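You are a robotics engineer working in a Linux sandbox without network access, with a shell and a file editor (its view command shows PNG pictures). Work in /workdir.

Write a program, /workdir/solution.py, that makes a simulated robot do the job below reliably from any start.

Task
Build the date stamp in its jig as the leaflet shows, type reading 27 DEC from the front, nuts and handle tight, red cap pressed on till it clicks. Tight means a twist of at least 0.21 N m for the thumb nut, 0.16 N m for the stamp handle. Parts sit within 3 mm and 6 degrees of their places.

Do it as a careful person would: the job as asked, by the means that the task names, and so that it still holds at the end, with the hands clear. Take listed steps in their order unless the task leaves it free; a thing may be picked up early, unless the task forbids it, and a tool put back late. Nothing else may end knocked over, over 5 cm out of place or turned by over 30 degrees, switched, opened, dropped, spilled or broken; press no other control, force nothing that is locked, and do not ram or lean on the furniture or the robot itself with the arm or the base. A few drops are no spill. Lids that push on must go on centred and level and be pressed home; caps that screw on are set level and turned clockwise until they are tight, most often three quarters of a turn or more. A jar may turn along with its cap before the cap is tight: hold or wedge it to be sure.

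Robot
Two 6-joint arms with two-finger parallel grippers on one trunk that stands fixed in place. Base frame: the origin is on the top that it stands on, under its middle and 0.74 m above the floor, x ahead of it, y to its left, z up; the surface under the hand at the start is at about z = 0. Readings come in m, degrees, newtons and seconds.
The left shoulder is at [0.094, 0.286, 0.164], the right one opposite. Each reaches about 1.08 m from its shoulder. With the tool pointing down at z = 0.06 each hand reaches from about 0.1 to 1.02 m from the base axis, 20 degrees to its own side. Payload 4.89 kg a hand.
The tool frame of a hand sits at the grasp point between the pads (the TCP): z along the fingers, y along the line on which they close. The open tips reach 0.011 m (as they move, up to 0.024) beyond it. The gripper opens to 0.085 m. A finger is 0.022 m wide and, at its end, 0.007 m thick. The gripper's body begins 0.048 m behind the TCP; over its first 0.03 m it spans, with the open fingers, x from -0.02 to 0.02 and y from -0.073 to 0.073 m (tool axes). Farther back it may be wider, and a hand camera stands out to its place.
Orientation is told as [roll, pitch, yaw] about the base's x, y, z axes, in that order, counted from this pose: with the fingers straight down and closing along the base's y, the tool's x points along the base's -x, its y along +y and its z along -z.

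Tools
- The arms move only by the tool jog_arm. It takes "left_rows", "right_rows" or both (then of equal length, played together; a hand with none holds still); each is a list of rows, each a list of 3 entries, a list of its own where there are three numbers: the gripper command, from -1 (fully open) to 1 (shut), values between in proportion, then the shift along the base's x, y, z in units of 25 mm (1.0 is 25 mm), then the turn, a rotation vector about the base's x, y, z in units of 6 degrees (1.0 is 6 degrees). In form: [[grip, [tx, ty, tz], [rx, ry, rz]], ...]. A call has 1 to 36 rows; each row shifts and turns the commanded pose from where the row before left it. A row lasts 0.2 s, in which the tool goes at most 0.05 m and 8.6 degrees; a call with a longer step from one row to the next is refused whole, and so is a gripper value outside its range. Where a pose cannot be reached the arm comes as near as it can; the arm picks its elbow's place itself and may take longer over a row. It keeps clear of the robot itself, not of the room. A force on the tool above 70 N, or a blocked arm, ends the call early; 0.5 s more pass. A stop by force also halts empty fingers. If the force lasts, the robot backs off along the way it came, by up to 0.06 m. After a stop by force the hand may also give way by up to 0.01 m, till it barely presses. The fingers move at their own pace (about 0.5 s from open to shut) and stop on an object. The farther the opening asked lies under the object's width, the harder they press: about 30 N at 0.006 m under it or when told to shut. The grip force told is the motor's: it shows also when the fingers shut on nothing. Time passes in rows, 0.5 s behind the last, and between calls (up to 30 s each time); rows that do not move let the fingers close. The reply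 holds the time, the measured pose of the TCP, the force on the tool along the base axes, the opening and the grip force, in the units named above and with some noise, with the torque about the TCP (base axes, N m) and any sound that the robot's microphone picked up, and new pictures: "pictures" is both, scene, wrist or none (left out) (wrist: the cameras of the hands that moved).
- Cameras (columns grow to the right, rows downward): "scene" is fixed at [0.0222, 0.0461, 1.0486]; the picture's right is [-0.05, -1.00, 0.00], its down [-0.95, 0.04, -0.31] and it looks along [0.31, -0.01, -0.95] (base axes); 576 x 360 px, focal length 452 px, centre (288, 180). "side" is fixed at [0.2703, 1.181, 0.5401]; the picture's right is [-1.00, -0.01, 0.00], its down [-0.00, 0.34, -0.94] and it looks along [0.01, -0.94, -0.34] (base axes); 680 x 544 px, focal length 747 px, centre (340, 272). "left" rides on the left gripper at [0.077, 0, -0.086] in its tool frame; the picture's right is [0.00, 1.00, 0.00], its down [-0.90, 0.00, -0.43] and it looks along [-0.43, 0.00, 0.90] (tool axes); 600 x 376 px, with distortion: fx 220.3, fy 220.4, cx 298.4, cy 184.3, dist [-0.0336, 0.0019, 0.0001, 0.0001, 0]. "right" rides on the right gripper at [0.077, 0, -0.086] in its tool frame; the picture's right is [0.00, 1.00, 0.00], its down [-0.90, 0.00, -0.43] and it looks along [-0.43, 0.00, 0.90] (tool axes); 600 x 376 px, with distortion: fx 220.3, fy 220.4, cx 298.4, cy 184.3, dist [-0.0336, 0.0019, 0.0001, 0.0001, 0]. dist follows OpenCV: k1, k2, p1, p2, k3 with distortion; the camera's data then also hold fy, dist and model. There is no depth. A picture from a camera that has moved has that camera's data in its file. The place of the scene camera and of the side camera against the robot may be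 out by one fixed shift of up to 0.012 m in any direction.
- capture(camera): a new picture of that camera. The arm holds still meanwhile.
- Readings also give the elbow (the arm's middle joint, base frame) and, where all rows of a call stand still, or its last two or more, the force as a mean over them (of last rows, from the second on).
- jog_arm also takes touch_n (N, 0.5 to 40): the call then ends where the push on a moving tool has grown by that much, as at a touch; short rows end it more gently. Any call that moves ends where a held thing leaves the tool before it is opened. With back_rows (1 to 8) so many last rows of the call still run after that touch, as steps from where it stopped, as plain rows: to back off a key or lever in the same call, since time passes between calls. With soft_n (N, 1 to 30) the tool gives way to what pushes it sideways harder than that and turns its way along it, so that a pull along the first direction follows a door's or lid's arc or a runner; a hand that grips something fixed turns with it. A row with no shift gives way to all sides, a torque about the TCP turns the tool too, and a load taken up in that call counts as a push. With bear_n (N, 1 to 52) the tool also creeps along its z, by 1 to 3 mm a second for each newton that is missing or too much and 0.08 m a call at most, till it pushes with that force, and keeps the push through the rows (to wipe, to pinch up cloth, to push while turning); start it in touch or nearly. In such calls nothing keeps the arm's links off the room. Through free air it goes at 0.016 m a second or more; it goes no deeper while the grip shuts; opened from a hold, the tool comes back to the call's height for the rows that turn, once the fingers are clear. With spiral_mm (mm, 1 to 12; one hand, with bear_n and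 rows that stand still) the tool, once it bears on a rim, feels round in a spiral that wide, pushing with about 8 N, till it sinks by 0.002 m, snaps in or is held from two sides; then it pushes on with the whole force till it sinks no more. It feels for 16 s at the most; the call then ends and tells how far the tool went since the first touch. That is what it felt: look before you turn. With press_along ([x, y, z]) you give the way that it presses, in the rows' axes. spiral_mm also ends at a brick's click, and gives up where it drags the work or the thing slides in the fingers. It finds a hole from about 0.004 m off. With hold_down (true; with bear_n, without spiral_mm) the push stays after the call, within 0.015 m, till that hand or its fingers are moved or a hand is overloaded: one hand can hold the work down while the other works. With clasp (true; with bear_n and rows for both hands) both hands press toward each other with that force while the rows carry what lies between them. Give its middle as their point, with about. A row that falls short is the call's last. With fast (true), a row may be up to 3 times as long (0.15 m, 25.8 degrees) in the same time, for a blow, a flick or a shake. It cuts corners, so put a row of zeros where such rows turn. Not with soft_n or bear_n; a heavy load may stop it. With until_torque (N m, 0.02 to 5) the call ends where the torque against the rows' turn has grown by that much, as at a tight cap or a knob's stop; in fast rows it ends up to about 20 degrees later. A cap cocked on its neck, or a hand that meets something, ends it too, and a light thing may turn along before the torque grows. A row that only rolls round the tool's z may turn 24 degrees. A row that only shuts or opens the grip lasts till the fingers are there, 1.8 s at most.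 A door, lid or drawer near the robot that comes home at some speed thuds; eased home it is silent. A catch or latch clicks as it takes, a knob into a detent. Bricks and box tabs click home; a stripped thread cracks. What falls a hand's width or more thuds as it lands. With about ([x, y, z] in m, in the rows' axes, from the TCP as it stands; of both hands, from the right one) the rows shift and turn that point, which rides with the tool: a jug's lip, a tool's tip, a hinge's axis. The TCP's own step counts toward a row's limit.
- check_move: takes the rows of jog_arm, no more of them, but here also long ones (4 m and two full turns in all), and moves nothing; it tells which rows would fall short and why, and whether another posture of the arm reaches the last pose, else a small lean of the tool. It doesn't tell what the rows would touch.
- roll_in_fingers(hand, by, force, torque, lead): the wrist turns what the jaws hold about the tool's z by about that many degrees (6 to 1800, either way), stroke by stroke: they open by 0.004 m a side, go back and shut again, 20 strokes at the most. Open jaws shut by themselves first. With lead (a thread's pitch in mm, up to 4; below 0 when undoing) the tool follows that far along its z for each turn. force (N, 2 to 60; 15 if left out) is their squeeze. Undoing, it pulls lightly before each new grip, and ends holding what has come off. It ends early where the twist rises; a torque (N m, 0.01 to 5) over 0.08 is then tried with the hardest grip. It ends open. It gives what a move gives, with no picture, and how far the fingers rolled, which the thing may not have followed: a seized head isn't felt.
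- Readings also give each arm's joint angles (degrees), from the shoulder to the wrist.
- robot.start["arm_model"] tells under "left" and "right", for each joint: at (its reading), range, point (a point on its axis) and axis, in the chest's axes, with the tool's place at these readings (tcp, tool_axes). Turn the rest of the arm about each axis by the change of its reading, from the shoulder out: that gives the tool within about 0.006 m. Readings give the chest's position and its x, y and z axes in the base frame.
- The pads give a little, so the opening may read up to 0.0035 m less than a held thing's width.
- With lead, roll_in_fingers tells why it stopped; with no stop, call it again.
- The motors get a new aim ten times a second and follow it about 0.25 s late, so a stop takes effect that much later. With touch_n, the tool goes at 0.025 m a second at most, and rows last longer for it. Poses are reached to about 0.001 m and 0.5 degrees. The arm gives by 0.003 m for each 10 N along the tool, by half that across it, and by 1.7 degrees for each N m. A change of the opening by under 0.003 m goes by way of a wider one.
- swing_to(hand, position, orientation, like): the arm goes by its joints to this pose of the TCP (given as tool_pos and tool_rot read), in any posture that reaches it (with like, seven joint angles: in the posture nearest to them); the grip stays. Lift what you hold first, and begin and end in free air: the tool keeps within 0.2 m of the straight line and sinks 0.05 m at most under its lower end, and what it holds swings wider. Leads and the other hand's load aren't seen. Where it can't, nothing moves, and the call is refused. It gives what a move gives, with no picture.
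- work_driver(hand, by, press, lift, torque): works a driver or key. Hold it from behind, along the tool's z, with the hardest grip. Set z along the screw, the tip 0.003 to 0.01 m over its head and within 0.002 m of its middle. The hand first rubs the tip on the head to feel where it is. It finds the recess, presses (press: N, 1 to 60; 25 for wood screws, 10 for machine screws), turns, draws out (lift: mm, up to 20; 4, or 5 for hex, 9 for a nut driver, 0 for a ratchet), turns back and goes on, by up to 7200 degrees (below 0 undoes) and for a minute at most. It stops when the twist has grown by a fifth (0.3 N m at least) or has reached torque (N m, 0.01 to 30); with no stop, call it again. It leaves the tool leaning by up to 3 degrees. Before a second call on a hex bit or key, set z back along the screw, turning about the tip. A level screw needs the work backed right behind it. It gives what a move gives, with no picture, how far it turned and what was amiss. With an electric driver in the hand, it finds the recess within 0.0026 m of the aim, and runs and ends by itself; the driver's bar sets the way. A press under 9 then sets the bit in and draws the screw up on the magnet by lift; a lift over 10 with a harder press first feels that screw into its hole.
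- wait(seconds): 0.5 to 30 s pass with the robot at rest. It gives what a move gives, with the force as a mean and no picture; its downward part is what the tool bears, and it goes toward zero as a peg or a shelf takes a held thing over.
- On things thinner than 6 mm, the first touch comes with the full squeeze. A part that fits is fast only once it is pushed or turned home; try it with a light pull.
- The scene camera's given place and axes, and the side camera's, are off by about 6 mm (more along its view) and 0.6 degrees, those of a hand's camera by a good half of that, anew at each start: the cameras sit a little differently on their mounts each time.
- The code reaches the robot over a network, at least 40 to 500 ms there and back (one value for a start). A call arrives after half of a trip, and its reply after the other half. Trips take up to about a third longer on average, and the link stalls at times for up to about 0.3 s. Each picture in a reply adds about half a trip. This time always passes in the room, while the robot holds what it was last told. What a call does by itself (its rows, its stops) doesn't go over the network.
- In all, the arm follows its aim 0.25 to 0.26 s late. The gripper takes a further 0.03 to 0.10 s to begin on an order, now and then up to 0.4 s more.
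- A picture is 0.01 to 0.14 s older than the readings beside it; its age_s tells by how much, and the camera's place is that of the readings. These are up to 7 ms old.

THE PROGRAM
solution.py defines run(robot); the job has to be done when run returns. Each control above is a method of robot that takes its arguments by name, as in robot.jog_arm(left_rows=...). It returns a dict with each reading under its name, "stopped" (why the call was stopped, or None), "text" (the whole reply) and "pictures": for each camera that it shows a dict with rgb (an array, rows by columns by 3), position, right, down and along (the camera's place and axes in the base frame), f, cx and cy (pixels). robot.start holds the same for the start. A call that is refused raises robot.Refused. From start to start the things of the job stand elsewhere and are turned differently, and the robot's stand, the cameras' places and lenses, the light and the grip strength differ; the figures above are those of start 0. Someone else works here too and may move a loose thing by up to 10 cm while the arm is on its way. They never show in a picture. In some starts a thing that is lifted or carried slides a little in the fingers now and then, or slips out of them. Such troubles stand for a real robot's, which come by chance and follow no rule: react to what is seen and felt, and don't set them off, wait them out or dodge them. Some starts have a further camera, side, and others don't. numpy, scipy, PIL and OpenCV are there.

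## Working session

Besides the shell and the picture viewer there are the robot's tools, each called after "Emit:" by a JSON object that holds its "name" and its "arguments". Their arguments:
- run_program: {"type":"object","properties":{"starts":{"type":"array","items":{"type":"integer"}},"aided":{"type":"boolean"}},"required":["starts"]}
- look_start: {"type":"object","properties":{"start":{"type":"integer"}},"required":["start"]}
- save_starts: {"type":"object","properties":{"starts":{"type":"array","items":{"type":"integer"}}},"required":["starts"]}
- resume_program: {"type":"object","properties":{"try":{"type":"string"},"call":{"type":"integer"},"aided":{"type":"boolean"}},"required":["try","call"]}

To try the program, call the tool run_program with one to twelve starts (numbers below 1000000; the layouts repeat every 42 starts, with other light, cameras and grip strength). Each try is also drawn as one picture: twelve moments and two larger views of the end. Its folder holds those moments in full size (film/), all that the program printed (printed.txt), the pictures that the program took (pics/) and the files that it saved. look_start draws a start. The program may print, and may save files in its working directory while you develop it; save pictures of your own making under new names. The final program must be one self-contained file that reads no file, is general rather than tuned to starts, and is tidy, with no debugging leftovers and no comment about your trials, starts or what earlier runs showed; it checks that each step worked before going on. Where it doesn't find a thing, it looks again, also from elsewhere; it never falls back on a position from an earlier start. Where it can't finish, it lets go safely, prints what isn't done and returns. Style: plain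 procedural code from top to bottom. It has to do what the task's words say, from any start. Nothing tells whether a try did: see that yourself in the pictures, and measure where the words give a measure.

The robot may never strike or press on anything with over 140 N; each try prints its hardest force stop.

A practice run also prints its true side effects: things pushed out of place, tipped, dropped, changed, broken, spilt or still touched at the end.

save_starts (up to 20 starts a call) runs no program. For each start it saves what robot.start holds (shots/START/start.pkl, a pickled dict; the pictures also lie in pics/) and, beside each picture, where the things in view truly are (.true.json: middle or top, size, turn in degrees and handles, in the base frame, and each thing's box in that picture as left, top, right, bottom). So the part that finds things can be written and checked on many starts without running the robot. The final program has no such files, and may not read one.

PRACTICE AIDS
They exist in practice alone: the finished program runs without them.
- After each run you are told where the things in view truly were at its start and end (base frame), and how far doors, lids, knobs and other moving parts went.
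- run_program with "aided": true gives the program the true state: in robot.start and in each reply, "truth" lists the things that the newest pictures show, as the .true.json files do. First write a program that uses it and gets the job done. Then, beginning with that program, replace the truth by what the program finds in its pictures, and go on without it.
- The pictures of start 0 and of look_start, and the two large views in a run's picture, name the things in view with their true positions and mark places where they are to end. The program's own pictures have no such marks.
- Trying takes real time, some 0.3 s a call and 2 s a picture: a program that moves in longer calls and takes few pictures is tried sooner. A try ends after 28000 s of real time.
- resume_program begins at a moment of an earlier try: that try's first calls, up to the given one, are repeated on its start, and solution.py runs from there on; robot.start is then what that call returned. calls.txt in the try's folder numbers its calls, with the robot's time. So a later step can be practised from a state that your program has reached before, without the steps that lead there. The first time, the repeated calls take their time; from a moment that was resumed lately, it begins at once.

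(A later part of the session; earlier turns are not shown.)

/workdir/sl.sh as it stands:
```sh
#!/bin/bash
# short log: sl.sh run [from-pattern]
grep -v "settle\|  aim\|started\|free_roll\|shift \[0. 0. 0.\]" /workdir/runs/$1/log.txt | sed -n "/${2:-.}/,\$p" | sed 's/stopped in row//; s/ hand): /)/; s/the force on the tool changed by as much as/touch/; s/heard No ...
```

Emit:
{"name": "run_program", "arguments": {"starts": [240,200,202,207,209,196,201,170], "aided": true}}

```text
start 240: the program ran to its end; ended at 992 s after 696 calls; force stops 0; side effects: none; picture: runs/035_start240/film.png
truly, at the start (base frame, m): type block letter c middle [0.308, 0.285, 0.026], turned -84.0 degrees; type block seven middle [0.238, 0.172, 0.02], turned 58.0 degrees; type block letter e middle [0.32, 0.171, 0.026], turned -84.0 degrees; type block two middle [0.21, 0.281, 0.02], turned -20.0 degrees; type block letter d middle [0.376, 0.215, 0.026], turned -84.0 degrees; stamp top plate middle [0.436, -0.313, 0.011], turned 112.0 degrees; thumb nut middle [0.28, -0.247, 0.016], turned -90.0 degrees; thumb nut middle [0.28, -0.305, 0.016], turned -90.0 degrees; stamp handle middle [0.288, -0.354, 0.045], turned 87.0 degrees; red handle cap middle [0.286, -0.447, 0.016], turned -115.0 degrees; date stamp leaflet middle [0.605, -0.325, 0.133], turned -90.0 degrees; type block letter n middle [0.372, 0.253, 0.026], turned -84.0 degrees; type block five middle [0.38, 0.178, 0.026], turned -84.0 degrees; green staff t-shirt middle [0.557, 0.093, 0.044]; type case middle [0.344, 0.231, 0.013], turned -84.0 degrees; type block one middle [0.316, 0.209, 0.026], turned -84.0 degrees
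truly, at the end (base frame, m): type block letter c middle [0.311, -0.109, 0.034], turned -90.0 degrees; type block seven middle [0.311, -0.027, 0.034], turned -90.0 degrees; type block letter e middle [0.311, -0.085, 0.034], turned -89.0 degrees; type block two middle [0.311, -0.003, 0.034], turned -90.0 degrees; type block letter d middle [0.311, -0.061, 0.034], turned -91.0 degrees; stamp top plate middle [0.311, -0.056, 0.064], turned -90.0 degrees; thumb nut middle [0.31, 0.026, 0.069], turned 27.0 degrees; thumb nut middle [0.311, -0.138, 0.069], turned 104.0 degrees; stamp handle middle [0.311, -0.056, 0.099], turned -34.0 degrees; red handle cap middle [0.311, -0.056, 0.136], turned -78.0 degrees; date stamp leaflet middle [0.605, -0.325, 0.133], turned -90.0 degrees; type block letter n middle [0.372, 0.253, 0.026], turned -84.0 degrees; stamp parts board middle [0.31, -0.335, 0.011], turned -90.0 degrees; type case middle [0.344, 0.231, 0.013], turned -84.0 degrees; type block one middle [0.316, 0.209, 0.026], turned -84.0 degrees; type block five middle [0.38, 0.178, 0.026], turned -84.0 degrees
type block 2: fitted
type block 7: fitted
type block D: fitted
type block E: fitted
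type block C: fitted
top plate: fitted
left thumb nut: fitted
right thumb nut: fitted
handle: the handle slipped out of the fingers; looking again
handle: fitted
red cap: fitted

start 200: the program ran to its end; ended at 1049 s after 634 calls; force stops 0; side effects: none; picture: runs/035_start200/film.png
truly, at the start (base frame, m): type block letter c middle [0.303, 0.366, 0.026], turned -83.0 degrees; type block seven middle [0.229, 0.159, 0.02], turned 88.0 degrees; type block letter e middle [0.317, 0.253, 0.026], turned -83.0 degrees; type block two middle [0.221, 0.284, 0.02], turned 43.0 degrees; type block letter d middle [0.372, 0.299, 0.026], turned -83.0 degrees; stamp top plate middle [0.342, -0.235, 0.029], turned -90.0 degrees; thumb nut middle [0.299, -0.15, 0.016], turned -92.0 degrees; thumb nut middle [0.28, -0.205, 0.016], turned -90.0 degrees; stamp handle middle [0.28, -0.265, 0.045], turned -90.0 degrees; red handle cap middle [0.303, -0.423, 0.008], turned 86.0 degrees; date stamp leaflet middle [0.558, -0.249, 0.133], turned -89.0 degrees; type block letter n middle [0.367, 0.336, 0.026], turned -83.0 degrees; green staff t-shirt middle [0.557, 0.193, 0.044]; type block five middle [0.377, 0.261, 0.026], turned -83.0 degrees; type case middle [0.34, 0.314, 0.013], turned -83.0 degrees; type block one middle [0.313, 0.291, 0.026], turned -83.0 degrees
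truly, at the end (base frame, m): type block letter c middle [0.31, -0.008, 0.034], turned -90.0 degrees; type block seven middle [0.309, 0.074, 0.034], turned -90.0 degrees; type block letter e middle [0.31, 0.016, 0.034], turned -90.0 degrees; type block two middle [0.309, 0.098, 0.034], turned -90.0 degrees; type block letter d middle [0.31, 0.04, 0.034], turned -90.0 degrees; stamp top plate middle [0.31, 0.045, 0.064], turned -90.0 degrees; thumb nut middle [0.31, 0.127, 0.069], turned -148.0 degrees; thumb nut middle [0.31, -0.037, 0.069], turned 101.0 degrees; stamp handle middle [0.31, 0.045, 0.099], turned 140.0 degrees; red handle cap middle [0.31, 0.045, 0.136], turned 114.0 degrees; type block letter n middle [0.367, 0.336, 0.026], turned -83.0 degrees; date stamp leaflet middle [0.558, -0.249, 0.133], turned -89.0 degrees; type block one middle [0.312, 0.291, 0.026], turned -83.0 degrees; type case middle [0.34, 0.314, 0.013], turned -83.0 degrees; type block five middle [0.377, 0.261, 0.026], turned -83.0 degrees; stamp parts board middle [0.31, -0.236, 0.011], turned -90.0 degrees
type block 2: fitted
type block 7: fitted
type block D: fitted
type block E: fitted
type block C: fitted
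top plate: fitted
left thumb nut: fitted
right thumb nut: fitted
handle: fitted
red cap: fitted

start 202: the program ran to its end; ended at 978 s after 662 calls; force stops 0; side effects: none; picture: runs/035_start202/film.png
truly, at the start (base frame, m): type block letter c middle [0.247, 0.186, 0.026], turned -85.0 degrees; type block seven middle [0.341, -0.003, 0.02], turned -115.0 degrees; type block letter e middle [0.258, 0.073, 0.026], turned -85.0 degrees; type block two middle [0.176, -0.042, 0.02], turned -133.0 degrees; type block letter d middle [0.314, 0.116, 0.026], turned -85.0 degrees; stamp top plate middle [0.244, -0.564, 0.011], turned 8.0 degrees; thumb nut middle [0.23, -0.297, 0.016], turned -90.0 degrees; thumb nut middle [0.235, -0.363, 0.016], turned 46.0 degrees; stamp handle middle [0.23, -0.415, 0.045], turned -90.0 degrees; red handle cap middle [0.219, -0.467, 0.016], turned 102.0 degrees; green staff t-shirt middle [0.507, 0.043, 0.044]; date stamp leaflet middle [0.503, -0.432, 0.133], turned -80.0 degrees; type block five middle [0.318, 0.078, 0.026], turned -85.0 degrees; type block letter n middle [0.311, 0.154, 0.026], turned -85.0 degrees; type case middle [0.283, 0.132, 0.013], turned -85.0 degrees; type block one middle [0.254, 0.111, 0.026], turned -85.0 degrees
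truly, at the end (base frame, m): type block letter c middle [0.261, -0.158, 0.034], turned -90.0 degrees; type block seven middle [0.26, -0.077, 0.034], turned -90.0 degrees; type block letter e middle [0.26, -0.134, 0.034], turned -89.0 degrees; type block two middle [0.26, -0.053, 0.034], turned -90.0 degrees; type block letter d middle [0.26, -0.111, 0.034], turned -90.0 degrees; stamp top plate middle [0.26, -0.105, 0.064], turned 91.0 degrees; thumb nut middle [0.26, -0.023, 0.069], turned 77.0 degrees; thumb nut middle [0.261, -0.187, 0.069], turned 94.0 degrees; stamp handle middle [0.26, -0.105, 0.099], turned -61.0 degrees; red handle cap middle [0.261, -0.105, 0.136], turned -176.0 degrees; date stamp leaflet middle [0.503, -0.432, 0.133], turned -80.0 degrees; light switch rocker middle [0.685, 0.35, 0.453], turned to 7.0 degrees (shut -7.0, open 7.0); stamp parts board middle [0.26, -0.385, 0.011], turned -90.0 degrees; type block letter n middle [0.31, 0.154, 0.026], turned -85.0 degrees; stamp frame middle [0.26, -0.105, 0.048], turned -90.0 degrees; blue stamp jig middle [0.26, -0.105, 0.014], turned -90.0 degrees
truly, parts that move: light switch rocker turns from -7 (shut) to 7 (open) degrees: 7 at the start, 7 to 7 on the way, 7 at the end
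type block 2: fitted
type block 7: fitted
type block D: fitted
type block E: fitted
type block C: fitted
top plate: fitted
left thumb nut: fitted
right thumb nut: fitted
handle: fitted
red cap: fitted

start 207: the program ran to its end; ended at 1292 s after 736 calls; force stops 0; side effects: none; picture: runs/035_start207/film.png
truly, at the start (base frame, m): type block letter c middle [0.247, 0.31, 0.026], turned -99.0 degrees; type block seven middle [0.364, 0.21, 0.02], turned 18.0 degrees; type block letter e middle [0.229, 0.197, 0.026], turned -99.0 degrees; type block two middle [0.295, 0.434, 0.02], turned 29.0 degrees; type block letter d middle [0.295, 0.225, 0.026], turned -99.0 degrees; stamp top plate middle [0.35, -0.293, 0.021], turned -58.0 degrees; thumb nut middle [0.213, -0.162, 0.009], turned 102.0 degrees; thumb nut middle [0.231, -0.272, 0.016], turned 166.0 degrees; stamp handle middle [0.218, -0.381, 0.045], turned -127.0 degrees; red handle cap middle [0.201, -0.449, 0.008], turned 168.0 degrees; date stamp leaflet middle [0.536, -0.286, 0.133], turned -94.0 degrees; light switch rocker middle [0.686, 0.45, 0.453], turned to 7.0 degrees (shut -7.0, open 7.0); green staff t-shirt middle [0.507, 0.143, 0.044]; type block letter n middle [0.301, 0.263, 0.026], turned -99.0 degrees; type block five middle [0.288, 0.188, 0.026], turned -99.0 degrees; stamp frame middle [0.26, -0.005, 0.048], turned -90.0 degrees
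truly, at the end (base frame, m): type block letter c middle [0.26, -0.057, 0.034], turned -90.0 degrees; type block seven middle [0.259, 0.024, 0.034], turned -90.0 degrees; type block letter e middle [0.26, -0.034, 0.034], turned -90.0 degrees; type block two middle [0.26, 0.048, 0.034], turned -90.0 degrees; type block letter d middle [0.26, -0.009, 0.034], turned -90.0 degrees; stamp top plate middle [0.26, -0.005, 0.064], turned 90.0 degrees; thumb nut middle [0.26, 0.078, 0.069], turned -166.0 degrees; thumb nut middle [0.26, -0.086, 0.069], turned -173.0 degrees; stamp handle middle [0.26, -0.005, 0.099], turned 25.0 degrees; red handle cap middle [0.26, -0.005, 0.136], turned 16.0 degrees; date stamp leaflet middle [0.536, -0.286, 0.133], turned -94.0 degrees; light switch rocker middle [0.686, 0.45, 0.453], turned to 7.0 degrees (shut -7.0, open 7.0); type block letter n middle [0.3, 0.263, 0.026], turned -99.0 degrees; stamp parts board middle [0.26, -0.285, 0.011], turned -90.0 degrees; type case middle [0.268, 0.249, 0.013], turned -99.0 degrees; type block one middle [0.235, 0.235, 0.026], turned -99.0 degrees
truly, parts that move: light switch rocker turns from -7 (shut) to 7 (open) degrees: 7 at the start, 7 to 7 on the way, 7 at the end
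type block 2: fitted
type block 7: fitted
type block D: fitted
type block E: fitted
type block C: fitted
top plate: fitted
left thumb nut: fitted
right thumb nut: fitted
handle: fitted
red cap: fitted

start 209: the program ran to its end; ended at 1092 s after 699 calls; force stops 0; side effects: none; picture: runs/035_start209/film.png
truly, at the start (base frame, m): type block letter c middle [0.274, 0.262, 0.026], turned -94.0 degrees; type block seven middle [0.171, 0.07, 0.02], turned 95.0 degrees; type block letter e middle [0.265, 0.149, 0.026], turned -94.0 degrees; type block two middle [0.211, 0.253, 0.02], turned 129.0 degrees; type block letter d middle [0.328, 0.182, 0.026], turned -94.0 degrees; stamp top plate middle [0.35, -0.056, 0.011], turned 84.0 degrees; thumb nut middle [0.22, -0.222, 0.016], turned 156.0 degrees; thumb nut middle [0.23, -0.305, 0.016], turned -90.0 degrees; stamp handle middle [0.21, -0.36, 0.045], turned -47.0 degrees; red handle cap middle [0.23, -0.423, 0.016], turned -90.0 degrees; date stamp leaflet middle [0.517, -0.281, 0.133], turned -92.0 degrees; green staff t-shirt middle [0.507, 0.093, 0.044]; type block letter n middle [0.331, 0.22, 0.026], turned -94.0 degrees; type block five middle [0.325, 0.144, 0.026], turned -94.0 degrees; type case middle [0.299, 0.203, 0.013], turned -94.0 degrees; type block one middle [0.268, 0.186, 0.026], turned -94.0 degrees
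truly, at the end (base frame, m): type block letter c middle [0.261, -0.109, 0.034], turned -90.0 degrees; type block seven middle [0.26, -0.027, 0.034], turned -90.0 degrees; type block letter e middle [0.26, -0.085, 0.034], turned -90.0 degrees; type block two middle [0.26, -0.003, 0.034], turned -90.0 degrees; type block letter d middle [0.26, -0.061, 0.034], turned -90.0 degrees; stamp top plate middle [0.26, -0.056, 0.064], turned 91.0 degrees; thumb nut middle [0.26, 0.026, 0.069], turned -164.0 degrees; thumb nut middle [0.261, -0.138, 0.069], turned 84.0 degrees; stamp handle middle [0.26, -0.056, 0.099], turned 138.0 degrees; red handle cap middle [0.26, -0.056, 0.136], turned -31.0 degrees; date stamp leaflet middle [0.517, -0.281, 0.133], turned -92.0 degrees; stamp parts board middle [0.26, -0.335, 0.011], turned -90.0 degrees; type block letter n middle [0.331, 0.22, 0.026], turned -94.0 degrees; type case middle [0.3, 0.203, 0.013], turned -94.0 degrees; type block one middle [0.269, 0.186, 0.026], turned -94.0 degrees; type block five middle [0.326, 0.144, 0.026], turned -94.0 degrees
type block 2: fitted
type block 7: fitted
type block D: fitted
type block E: fitted
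type block C: fitted
top plate: fitted
left thumb nut: fitted
right thumb nut: fitted
handle: fitted
red cap: fitted

start 196: the program ran to its end; ended at 1062 s after 765 calls; force stops 0; side effects: pressed on wall left with the arm or base; picture: runs/035_start196/film.png
truly, at the start (base frame, m): type block letter c middle [0.18, 0.247, 0.026], turned -90.0 degrees; type block seven middle [0.272, 0.303, 0.02], turned 53.0 degrees; type block letter e middle [0.18, 0.133, 0.026], turned -90.0 degrees; type block two middle [0.333, 0.187, 0.02], turned -69.0 degrees; type block letter d middle [0.24, 0.171, 0.026], turned -90.0 degrees; stamp top plate middle [0.287, -0.018, 0.011], turned 88.0 degrees; thumb nut middle [0.161, -0.239, 0.016], turned -154.0 degrees; thumb nut middle [0.168, -0.298, 0.016], turned 58.0 degrees; stamp handle middle [0.18, -0.365, 0.045], turned -90.0 degrees; red handle cap middle [0.17, -0.461, 0.012], turned -66.0 degrees; date stamp leaflet middle [0.471, -0.296, 0.133], turned -87.0 degrees; green staff t-shirt middle [0.457, 0.093, 0.044]; stamp parts board middle [0.21, -0.335, 0.011], turned -90.0 degrees; type block letter n middle [0.24, 0.209, 0.026], turned -90.0 degrees; stamp frame middle [0.21, -0.055, 0.048], turned -90.0 degrees; type block five middle [0.24, 0.133, 0.026], turned -90.0 degrees
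truly, at the end (base frame, m): type block letter c middle [0.21, -0.108, 0.034], turned -90.0 degrees; type block seven middle [0.209, -0.026, 0.034], turned -90.0 degrees; type block letter e middle [0.21, -0.085, 0.034], turned -90.0 degrees; type block two middle [0.21, -0.002, 0.034], turned -90.0 degrees; type block letter d middle [0.21, -0.061, 0.034], turned -90.0 degrees; stamp top plate middle [0.21, -0.055, 0.064], turned 90.0 degrees; thumb nut middle [0.21, 0.027, 0.069], turned -38.0 degrees; thumb nut middle [0.21, -0.137, 0.069], turned 43.0 degrees; stamp handle middle [0.21, -0.055, 0.099], turned 120.0 degrees; red handle cap middle [0.21, -0.055, 0.136], turned 91.0 degrees; date stamp leaflet middle [0.471, -0.296, 0.133], turned -87.0 degrees; stamp parts board middle [0.21, -0.334, 0.011], turned -90.0 degrees; type block letter n middle [0.24, 0.209, 0.026], turned -90.0 degrees; type case middle [0.21, 0.19, 0.013], turned -90.0 degrees
type block 2: fitted
type block 7: fitted
type block D: fitted
type block E: fitted
type block C: fitted
top plate: fitted
left thumb nut: fitted
right thumb nut: fitted
handle: the handle slipped out of the fingers; looking again
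handle: fitted
red cap: no hand gets at the cap; looking again
red cap: fitted

start 201: the program ran to its end; ended at 1771 s after 1220 calls; force stops 0; side effects: none; picture: runs/035_start201/film.png
truly, at the start (base frame, m): type block letter c middle [0.285, 0.328, 0.026], turned -80.0 degrees; type block seven middle [0.241, 0.258, 0.02], turned 86.0 degrees; type block letter e middle [0.305, 0.216, 0.026], turned -80.0 degrees; type block two middle [0.102, 0.29, 0.02], turned 115.0 degrees; type block letter d middle [0.357, 0.264, 0.026], turned -80.0 degrees; stamp top plate middle [0.189, -0.117, 0.011], turned -122.0 degrees; thumb nut middle [0.28, -0.147, 0.016], turned -90.0 degrees; thumb nut middle [0.28, -0.205, 0.016], turned -90.0 degrees; stamp handle middle [0.295, -0.265, 0.045], turned 41.0 degrees; red handle cap middle [0.155, -0.349, 0.008], turned -117.0 degrees; light switch rocker middle [0.736, 0.5, 0.453], turned to 7.0 degrees (shut -7.0, open 7.0); date stamp leaflet middle [0.558, -0.183, 0.133], turned -91.0 degrees; green staff t-shirt middle [0.557, 0.193, 0.044]; stamp frame middle [0.31, 0.045, 0.048], turned -90.0 degrees; door lever middle [0.776, 0.861, 0.281], turned to -0.0 degrees (shut 0.0, open 40.0); type block letter n middle [0.351, 0.301, 0.026], turned -80.0 degrees
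truly, at the end (base frame, m): type block letter c middle [0.311, -0.008, 0.034], turned -90.0 degrees; type block seven middle [0.31, 0.074, 0.034], turned -90.0 degrees; type block letter e middle [0.31, 0.016, 0.034], turned -90.0 degrees; type block two middle [0.31, 0.098, 0.034], turned -90.0 degrees; type block letter d middle [0.31, 0.04, 0.034], turned -89.0 degrees; stamp top plate middle [0.31, 0.045, 0.064], turned -90.0 degrees; thumb nut middle [0.31, 0.127, 0.069], turned 157.0 degrees; thumb nut middle [0.311, -0.037, 0.069], turned 36.0 degrees; stamp handle middle [0.31, 0.046, 0.099], turned -106.0 degrees; red handle cap middle [0.177, -0.531, 0.008], turned -157.0 degrees; type block letter n middle [0.351, 0.302, 0.026], turned -80.0 degrees; date stamp leaflet middle [0.558, -0.183, 0.133], turned -91.0 degrees; type case middle [0.324, 0.278, 0.013], turned -80.0 degrees; type block one middle [0.298, 0.253, 0.026], turned -80.0 degrees; type block five middle [0.364, 0.227, 0.026], turned -80.0 degrees; stamp parts board middle [0.31, -0.235, 0.011], turned -90.0 degrees
truly, parts that move: light switch rocker turns from -7 (shut) to 7 (open) degrees: 7 at the start, 7 to 7 on the way, 7 at the end; door lever turns from 0 (shut) to 40 (open) degrees: -0 at the start, -0 to -0 on the way, -0 at the end
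type block 2: the block slipped out of the fingers; looking again
type block 2: fitted
type block 7: fitted
type block D: fitted
type block E: fitted
type block C: fitted
top plate: fitted
left thumb nut: the fingers met something on the way to the nut; looking again
left thumb nut: fitted
right thumb nut: fitted
handle: fitted
red cap: the cap slipped out of the fingers; looking again
red cap: no hand gets at the cap; looking again
red cap: no hand gets at the cap; looking again
red cap: no hand gets at the cap; looking again
red cap: no hand gets at the cap; looking again
red cap: no hand gets at the cap; looking again
red cap: no hand gets at the cap; looking again
red cap: no hand gets at the cap; looking again
red cap: no hand gets at the cap; looking again
red cap: no hand gets at the cap; looking again
red cap: no hand gets at the cap; looking again
red cap: no hand gets at the cap; looking again
red cap: no hand gets at the cap; looking again
red cap: no hand gets at the cap; looking again
red cap: no hand gets at the cap; looking again
Stopped: the red cap would not go to its place. Not done: red cap.

start 170: the program ran to its end; ended at 1182 s after 707 calls; force stops 0; side effects: none; picture: runs/035_start170/film.png
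truly, at the start (base frame, m): type block letter c middle [0.184, 0.242, 0.026], turned -85.0 degrees; type block seven middle [0.126, 0.11, 0.02], turned 119.0 degrees; type block letter e middle [0.194, 0.128, 0.026], turned -85.0 degrees; type block two middle [0.206, 0.312, 0.02], turned -36.0 degrees; type block letter d middle [0.251, 0.172, 0.026], turned -85.0 degrees; stamp top plate middle [0.334, -0.192, 0.011], turned 107.0 degrees; thumb nut middle [0.16, -0.234, 0.016], turned -85.0 degrees; thumb nut middle [0.165, -0.292, 0.016], turned -85.0 degrees; stamp handle middle [0.171, -0.352, 0.045], turned -85.0 degrees; date stamp leaflet middle [0.501, -0.327, 0.133], turned -91.0 degrees; green staff t-shirt middle [0.457, 0.093, 0.044]; type block five middle [0.254, 0.134, 0.026], turned -85.0 degrees; type block letter n middle [0.247, 0.209, 0.026], turned -85.0 degrees
truly, at the end (base frame, m): type block letter c middle [0.21, -0.108, 0.034], turned -90.0 degrees; type block seven middle [0.21, -0.026, 0.034], turned -90.0 degrees; type block letter e middle [0.21, -0.084, 0.034], turned -90.0 degrees; type block two middle [0.21, -0.002, 0.034], turned -90.0 degrees; type block letter d middle [0.21, -0.06, 0.034], turned -90.0 degrees; stamp top plate middle [0.211, -0.055, 0.064], turned -90.0 degrees; thumb nut middle [0.21, 0.027, 0.069], turned 20.0 degrees; thumb nut middle [0.21, -0.137, 0.069], turned -59.0 degrees; stamp handle middle [0.211, -0.055, 0.099], turned -84.0 degrees; red handle cap middle [0.211, -0.055, 0.136], turned -14.0 degrees; light switch rocker middle [0.636, 0.4, 0.453], turned to 7.0 degrees (shut -7.0, open 7.0); date stamp leaflet middle [0.501, -0.327, 0.133], turned -91.0 degrees; stamp parts board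 middle [0.198, -0.318, 0.011], turned -85.0 degrees; type block letter n middle [0.247, 0.209, 0.026], turned -85.0 degrees; type case middle [0.219, 0.188, 0.013], turned -85.0 degrees; type block five middle [0.254, 0.134, 0.026], turned -85.0 degrees
truly, parts that move: light switch rocker turns from -7 (shut) to 7 (open) degrees: 7 at the start, 7 to 7 on the way, 7 at the end
type block 2: fitted
type block 7: fitted
type block D: fitted
type block E: fitted
type block C: fitted
top plate: fitted
left thumb nut: fitted
right thumb nut: fitted
handle: fitted
red cap: fitted
```

```bash
cd /workdir; ./sl.sh 035_start196 "==== step handle" 200 | grep -v "       \(block\|jig\|frame\|board\|case\|leaflet\|nut\|plate\)" | sed -n '/== install handle/,$p' | head -90; head -2 runs/035_start196/log.txt | cut -c1-200
```

```text
[569 788s] == install handle
[569 788s]  plan cpu 0.3 right direct=False plain=False w34 open52 cost8.1 lean 35 roll 33 grip [ 5.8  4.8 65.8]
[577 796s]  sight v[103, 104] handle at [ 180.  -364.3   44.8] tilt 0 s0.61  ERR [-0.   0.7 -0.2] tilt 0 cpu 0.2
[577 796s]  plan cpu 0.1 right direct=False plain=False w34 open52 cost8.0 lean 35 roll 33 grip [ 5.8  4.8 65.8]
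[581 799s]  confirm handle at [ 180.  -364.3   44.9] tilt 0 s0.63  ERR [ 0.   0.7 -0.1] tilt 0
[589 810s]  grasp width 34.1 in_hand [-31.1  -0.   58.4]
[594 819s]    stop jog_arm {'touch_n': 4}  14 (right)touch  F [0.1, 0.0, 0.0] Tz 0.02 z 66.1  
[596 825s]  set_down [ 303.1 -498.   107.8] cpu 0.3
[596 825s]  plan cpu 0.1 right direct=True plain=True w34 open52 cost-0.2 lean 0 roll 127 grip [ 0.   0.  68.1]
[602 829s]  sight v[106, 107] handle at [ 290.1 -534.    36.3] tilt 0 s0.56  ERR [ 0.1  0.  -0.7] tilt 0 cpu 5.9
[602 829s]  plan cpu 0.1 right direct=True plain=True w34 open52 cost-0.3 lean 0 roll 80 grip [ 0.   0.  68.1]
[606 838s]  confirm handle at [ 290.2 -534.1   36.3] tilt 0 s0.58  ERR [ 0.2 -0.1 -0.7] tilt 0
[609 843s]  grasp width 33.9 in_hand [-0.6  0.  68.2]
[612 845s]    stop jog_arm {}  2 (right)the held thing left the tool; the commanded   F [1.0, 0.0, 0.8] Tz 0.02 z 104.1  
[612 846s] lower_onto raised the handle slipped out of the fingers
[623 854s] search_near cpu 0 [ 290.9 -534.2   72.2] ['handle at [ 291.1 -534.    36.3] tilt 0 s0.66']
[623 854s]  plan cpu 0.2 right direct=True plain=True w34 open52 cost-0.3 lean 0 roll 101 grip [ 0.   0.  68.1]
[629 858s]  sight v[112, 113] handle at [ 291.2 -533.9   36.3] tilt 0 s0.53  ERR [ 0.2  0.1 -0.7] tilt 0 cpu 5.9
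[629 858s]  plan cpu 0.2 right direct=True plain=True w34 open52 cost-0.3 lean 0 roll 98 grip [ 0.   0.  68.1]
[633 867s]  confirm handle at [ 291.1 -533.8   36.3] tilt 0 s0.56  ERR [ 0.1  0.2 -0.7] tilt 0
[636 872s]  grasp width 33.5 in_hand [ 0.2  0.  68.3]
[646 887s]    stop jog_arm {'touch_n': 4}  9 (right)touch   F [-0.4, -0.2, -0.2] Tz -0.02 z 135.4  
[646 889s]  lower_onto True
[664 944s]    stop jog_arm {'until_torque': 0.08}  21 (right)snug; the co  F [-0.9, -0.4, 0.1] Tz -0.14 z 130.4  
[664 948s]  run_down 8.2 z 130.4
[665 948s]    stop roll_in_fingers {'hand': 'right', 'by': 540, 'lead': 1.25, 'torque': 0.22} the twist at the wrist rose to the torque asked for  F [0.2, 0.1, 0.7] Tz -0.01 z 130.5  2.0
[665 960s]  tighten True
[673 965s]  sits_right v[117, 118] True [0.4 0.8 0. ]  ERR [ 0.4 -0.1 -0.7] tilt 0
[673 965s] ==== step red cap real 884 cpu 53
[673 965s] == install red cap
[673 965s]  plan cpu 1.4 None
[679 973s]  sight v[119, 120] cap at [ 170.4 -459.9   12.8] tilt 21 s0.82  ERR [0.4 0.1 0.8] tilt 20 cpu 0.3
[679 973s]  plan cpu 0.7 None
[679 973s]  plan cpu 0.7 None
[679 973s] grasp raised no hand gets at the cap
[683 977s]    short: right hand : row 2, 3 (row 2: the arm would meet the robot's body; short by 0.011 m and 0.0 degrees; another posture of the arm reaches the last
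[684 977s]    short: right hand : row 2, 3 (row 2: the arm would meet the robot's body; short by 0.011 m and 0.0 degrees; another posture of the arm reaches the last
[685 977s]    short: right hand : row 2, 3 (row 2: the arm would meet the robot's body; short by 0.011 m and 0.0 degrees; another posture of the arm reaches the last
[686 977s]    short: right hand : row 2, 3 (row 2: the arm would meet the robot's body; short by 0.011 m and 0.0 degrees; another posture of the arm reaches the last
[686 977s]    route right [ 240.  -460.   225.1] None cpu 0.1
[687 977s]    short: right hand : row 2, 3 (row 2: the arm would meet the robot's body; short by 0.009 m and 0.0 degrees; another posture of the arm reaches the last
[688 977s]    short: right hand : row 2, 3 (row 2: the arm would meet the robot's body; short by 0.009 m and 0.0 degrees; another posture of the arm reaches the last
[689 977s]    short: right hand : row 2, 3 (row 2: the arm would meet the robot's body; short by 0.009 m and 0.0 degrees; another posture of the arm reaches the last
[690 977s]    short: right hand : row 2, 3 (row 2: the arm would meet the robot's body; short by 0.009 m and 0.0 degrees; another posture of the arm reaches the last
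[690 977s]    route right [ 240.4 -459.6  225. ] None cpu 0.1
[696 981s] search_near cpu 0 [ 170.4 -459.9   12.8] ['cap at [ 170.1 -460.3    9.9] tilt 7 s0.79']
[696 981s]  plan cpu 1.1 right direct=False plain=False w31 open49 cost17.0 lean 46 roll 24 grip [ 8.6 -3.1 29.8]
[702 990s]  sight v[124, 125] cap at [ 170.2 -460.2   12.1] tilt 14 s0.86  ERR [ 0.2 -0.2  0.1] tilt 20 cpu 0.1
[702 990s]  plan cpu 0.5 right direct=False plain=False w31 open47 cost11.0 lean 41 roll 41 grip [ 7.2  0.  27.3]
[704 992s]    short: right hand : row 8 (row 8: the arm would meet the robot's body; short by 0.032 m and 0.0 degrees; no clear posture reaches the last pose from he
[705 992s]    short: right hand : row 12 (row 12: the arm would meet the robot's body; short by 0.033 m and 0.0 degrees; no clear posture reaches the last pose from 
[706 992s]    short: right hand : row 14 (row 14: the arm would meet the robot's body; short by 0.032 m and 0.0 degrees; no clear posture reaches the last pose from 
[707 992s]    short: right hand : row 16, 17 (row 16: the arm would meet the robot's body; short by 0.006 m and 0.0 degrees; no clear posture reaches the last pose f
[707 992s]    route right [ 217.4 -483.1   79.5] None cpu 0.1
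[707 992s]  plan cpu 0.8 right direct=False plain=False w31 open47 cost11.6 lean 41 roll -139 grip [ 7.2 -0.  27.3]
[709 994s]    short: right hand : row 24 (row 24: the arm would meet the robot's body; short by 0.036 m and 0.0 degrees; no clear posture reaches the last pose from 
[710 994s]    short: right hand : row 28 (row 28: the arm would meet the robot's body; short by 0.034 m and 0.0 degrees; no clear posture reaches the last pose from 
[711 994s]    short: right hand : row 30 (row 30: the arm would meet the robot's body; short by 0.034 m and 0.0 degrees; no clear posture reaches the last pose from 
[712 994s]    short: right hand : row 33 (row 33: the arm would meet the robot's body; short by 0.033 m and 0.0 degrees; no clear posture reaches the last pose from 
[712 994s]    route right [ 217.4 -483.1   79.5] None cpu 0.3
[712 994s]  plan cpu 1.2 right direct=False plain=False w31 open49 cost14.4 lean 45 roll 30 grip [ 6.8 -2.5 27.3]
[716 999s]  confirm cap at [ 170.4 -460.4   12.8] tilt 21 s0.87  ERR [ 0.4 -0.4  0.8] tilt 20
[717 999s]    stop jog_arm {}  1 (right)the arm was blocked (forearm on something ou  F [0.1, -0.2, 0.3] Tz 0.02 z 60.6  
[719 1005s]  grasp width 31.9 in_hand [-10.   -0.   27.1]
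[724 1014s]    stop jog_arm {'touch_n': 4}  12 (right)touch  F [-0.3, 0.5, 0.8] Tz -0.01 z 29.6  
[727 1021s]  set_down [ 336.7 -479.5  104.8] cpu 0.7
[727 1021s]  plan cpu 0.2 right direct=True plain=True w31 open49 cost-0.2 lean 0 roll 122 grip [ 0.   0.  25.8]
[733 1025s]  sight v[127, 128] cap at [ 315.3 -534.3    7.5] tilt 0 s0.90  ERR [ 0.3 -0.3 -0.5] tilt 0 cpu 0.1
[733 1025s]  plan cpu 0.2 right direct=True plain=True w31 open49 cost-0.3 lean 0 roll 75 grip [ 0.   0.  25.8]
[737 1028s]  confirm cap at [ 315.2 -534.3    7.5] tilt 0 s0.91  ERR [ 0.2 -0.3 -0.5] tilt 0
[741 1034s]  grasp width 31.5 in_hand [ 0.   0.  25.7]
[751 1046s]    stop jog_arm {'touch_n': 4}  5 (right)touch   F [0.0, -0.4, 0.5] Tz -0.02 z 160.1  
[752 1048s]    bear {'bear_n': 8, 'spiral_mm': 3} {'right_tool_pos': [0.2096, -0.0551, 0.1539], 'right_contact_force': [-0.9, 0.2, 0.3]}
[752 1048s]    stop jog_arm {'bear_n': 8, 'spiral_mm': 3}  3 (right)it sank and bears again, or is held from two heard snap F [-0.9, 0.2, 0.3] Tz -0.01 z 153.9  
[752 1051s]  lower_onto True
[752 1051s]  press_home True
[761 1057s]  sits_right v[132, 133] True [ 0.1 -1.1  0. ]  ERR [-0.8  0.6  0.5] tilt 0
[765 1062s] END real 957 cpu 63 rss 428
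[60 54s] calibrate [91. 89. 89. 81. 90. 90.] n=18 [(array([ 2.9, -1.2,  5.1]), array([-0.2, -0. ,  0.1])), (array([ 2.8, -1.9, -5.4]), array([-0.2,  0.2,  0.1]))]
[60 54s] survey cpu 17 {'left': 558, 'right': -684, 'back': 592} views 18
```

```bash
cd /workdir && ./sl.sh 035_start201 "==== step red cap" 200 | head -24; head -2 runs/035_start201/log.txt | cut -c1-200;  ./sl.sh 035_start201 "==== step left thumb" 200 | head -12
```

```text
[679 1048s] ==== step red cap real 918 cpu 48
[679 1048s] == install red cap
[679 1048s]  plan cpu 1.7 None
[685 1057s]  sight v[122, 123] cap at [ 155.4 -349.6    7.5] tilt 0 s0.89  ERR [ 0.4 -0.6 -0.5] tilt 0 cpu 0.2
[685 1057s]  plan cpu 1.3 None
[685 1057s]  plan cpu 0.5 right direct=False plain=False w31 open49 cost10.7 lean 35 roll -151 grip [ 5.5  4.6 27.3]
[687 1061s]    short: right hand : row 24 (row 24: the arm would meet the robot's body; short by 0.023 m and 0.0 degrees; another posture of the arm reaches the last 
[688 1061s]    short: right hand : row 28 (row 28: the arm would meet the robot's body; short by 0.021 m and 0.0 degrees; another posture of the arm reaches the last 
[689 1061s]    short: right hand : row 30 (row 30: the arm would meet the robot's body; short by 0.018 m and 0.0 degrees; another posture of the arm reaches the last 
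[690 1061s]    short: right hand : row 32 (row 32: the arm would meet the robot's body; short by 0.02 m and 0.0 degrees; another posture of the arm reaches the last p
[690 1061s]    route right [ 186.7 -317.9   80.5] None cpu 0.3
[690 1061s]  plan cpu 0.5 right direct=False plain=False w31 open49 cost10.7 lean 35 roll -159 grip [ 6.8  2.5 27.3]
[694 1069s]  confirm cap at [ 155.4 -349.3    7.5] tilt 0 s0.91  ERR [ 0.4 -0.3 -0.5] tilt 0
[698 1076s]  grasp width 31.8 in_hand [ 9.6 -0.  26.5]
[702 1087s]    stop jog_arm {}  10 (right)the held thing left the tool; the commanded heard thud F [1.3, -0.2, 0.1] Tz -0.05 z 178.9  
[702 1090s] set_down raised the cap slipped out of the fingers
[713 1104s] search_near cpu 0 [ 368.7 -435.7  159.2] []
[753 1139s] survey cpu 6 {'left': 660, 'right': -585, 'back': 670} views 140
[753 1139s]        jig at [310.1  44.9  14. ] tilt 0 s0.00  ERR [ 0.1 -0.1 -0. ] tilt 0
[753 1139s]        frame at [310.3  45.   50.5] tilt 0 s0.00  ERR [0.3 0.  2.5] tilt 0 dyaw -0.1
[753 1139s]        handle at [310.4  45.3  98.3] tilt 0 s0.61  ERR [ 0.4 -0.7 -0.7] tilt 0
[753 1139s]        nut at [309.7 -37.3  69.5] tilt 0 s0.82  ERR [-1.3 -0.3  0.5] tilt 0
[753 1139s]        plate at [310.2  45.6  64.5] tilt 0 s0.81  ERR [0.2 0.6 0.5] tilt 0 dyaw -0.2
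[753 1139s]        blockC at [311.   -7.2  34. ] tilt 0 s0.74 m0.93  ERR [0.  0.8 0. ] tilt 0 dyaw 0.8
[60 61s] calibrate [92. 85. 93. 91. 89. 87.] n=18 [(array([-0.8, -3.1, -0.4]), array([-0.1,  0.1, -0.2])), (array([ 0.4,  2.3, -7.3]), array([ 0.2,  0.4, -0.1]))]
[60 61s] survey cpu 20 {'left': 660, 'right': -585, 'back': 670} views 18
[394 505s] ==== step left thumb nut real 407 cpu 35
[394 505s] == install left thumb nut
[394 505s]  plan cpu 0.3 right direct=True plain=True w28 open46 cost-0.3 lean 0 roll 58 grip [ 0.   0.  29.1]
[400 511s]  sight v[80, 81] nut at [ 280.  -147.1   15.5] tilt 0 s0.77  ERR [-0.  -0.1 -0.5] tilt 0 cpu 0.1
[400 511s]  plan cpu 0.1 right direct=True plain=True w28 open46 cost-0.3 lean 0 roll 60 grip [ 0.   0.  29.1]
[404 514s]  confirm nut at [ 280.  -147.1   15.5] tilt 0 s0.79  ERR [-0.  -0.1 -0.5] tilt 0
[406 515s]    stop jog_arm {'touch_n': 6}  9 (right)touch   F [-0.9, 0.6, 1.3] Tz -0.01 z 44.3  
[406 518s] grasp raised the fingers met something on the way to the nut
[416 527s] search_near cpu 0 [ 280.  -147.1   15.5] ['nut at [ 280.  -205.5   15.5] tilt 0 s0.80', 'nut at [ 304.9 -164.9   14.6] tilt 0 s0.78']
[416 527s]  plan cpu 1.7 right direct=True plain=True w28 open44 cost0.6 lean 0 roll -101 grip [ 0.   0.  29.1]
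[422 535s]  sight v[86, 87] nut at [ 305.  -164.9   15.4] tilt 0 s0.73  ERR [-0.  -0.9 -0.6] tilt 0 cpu 0.1
[422 535s]  plan cpu 1.6 right direct=True plain=True w28 open44 cost0.4 lean 0 roll -90 grip [ 0.   0.  29.1]
```

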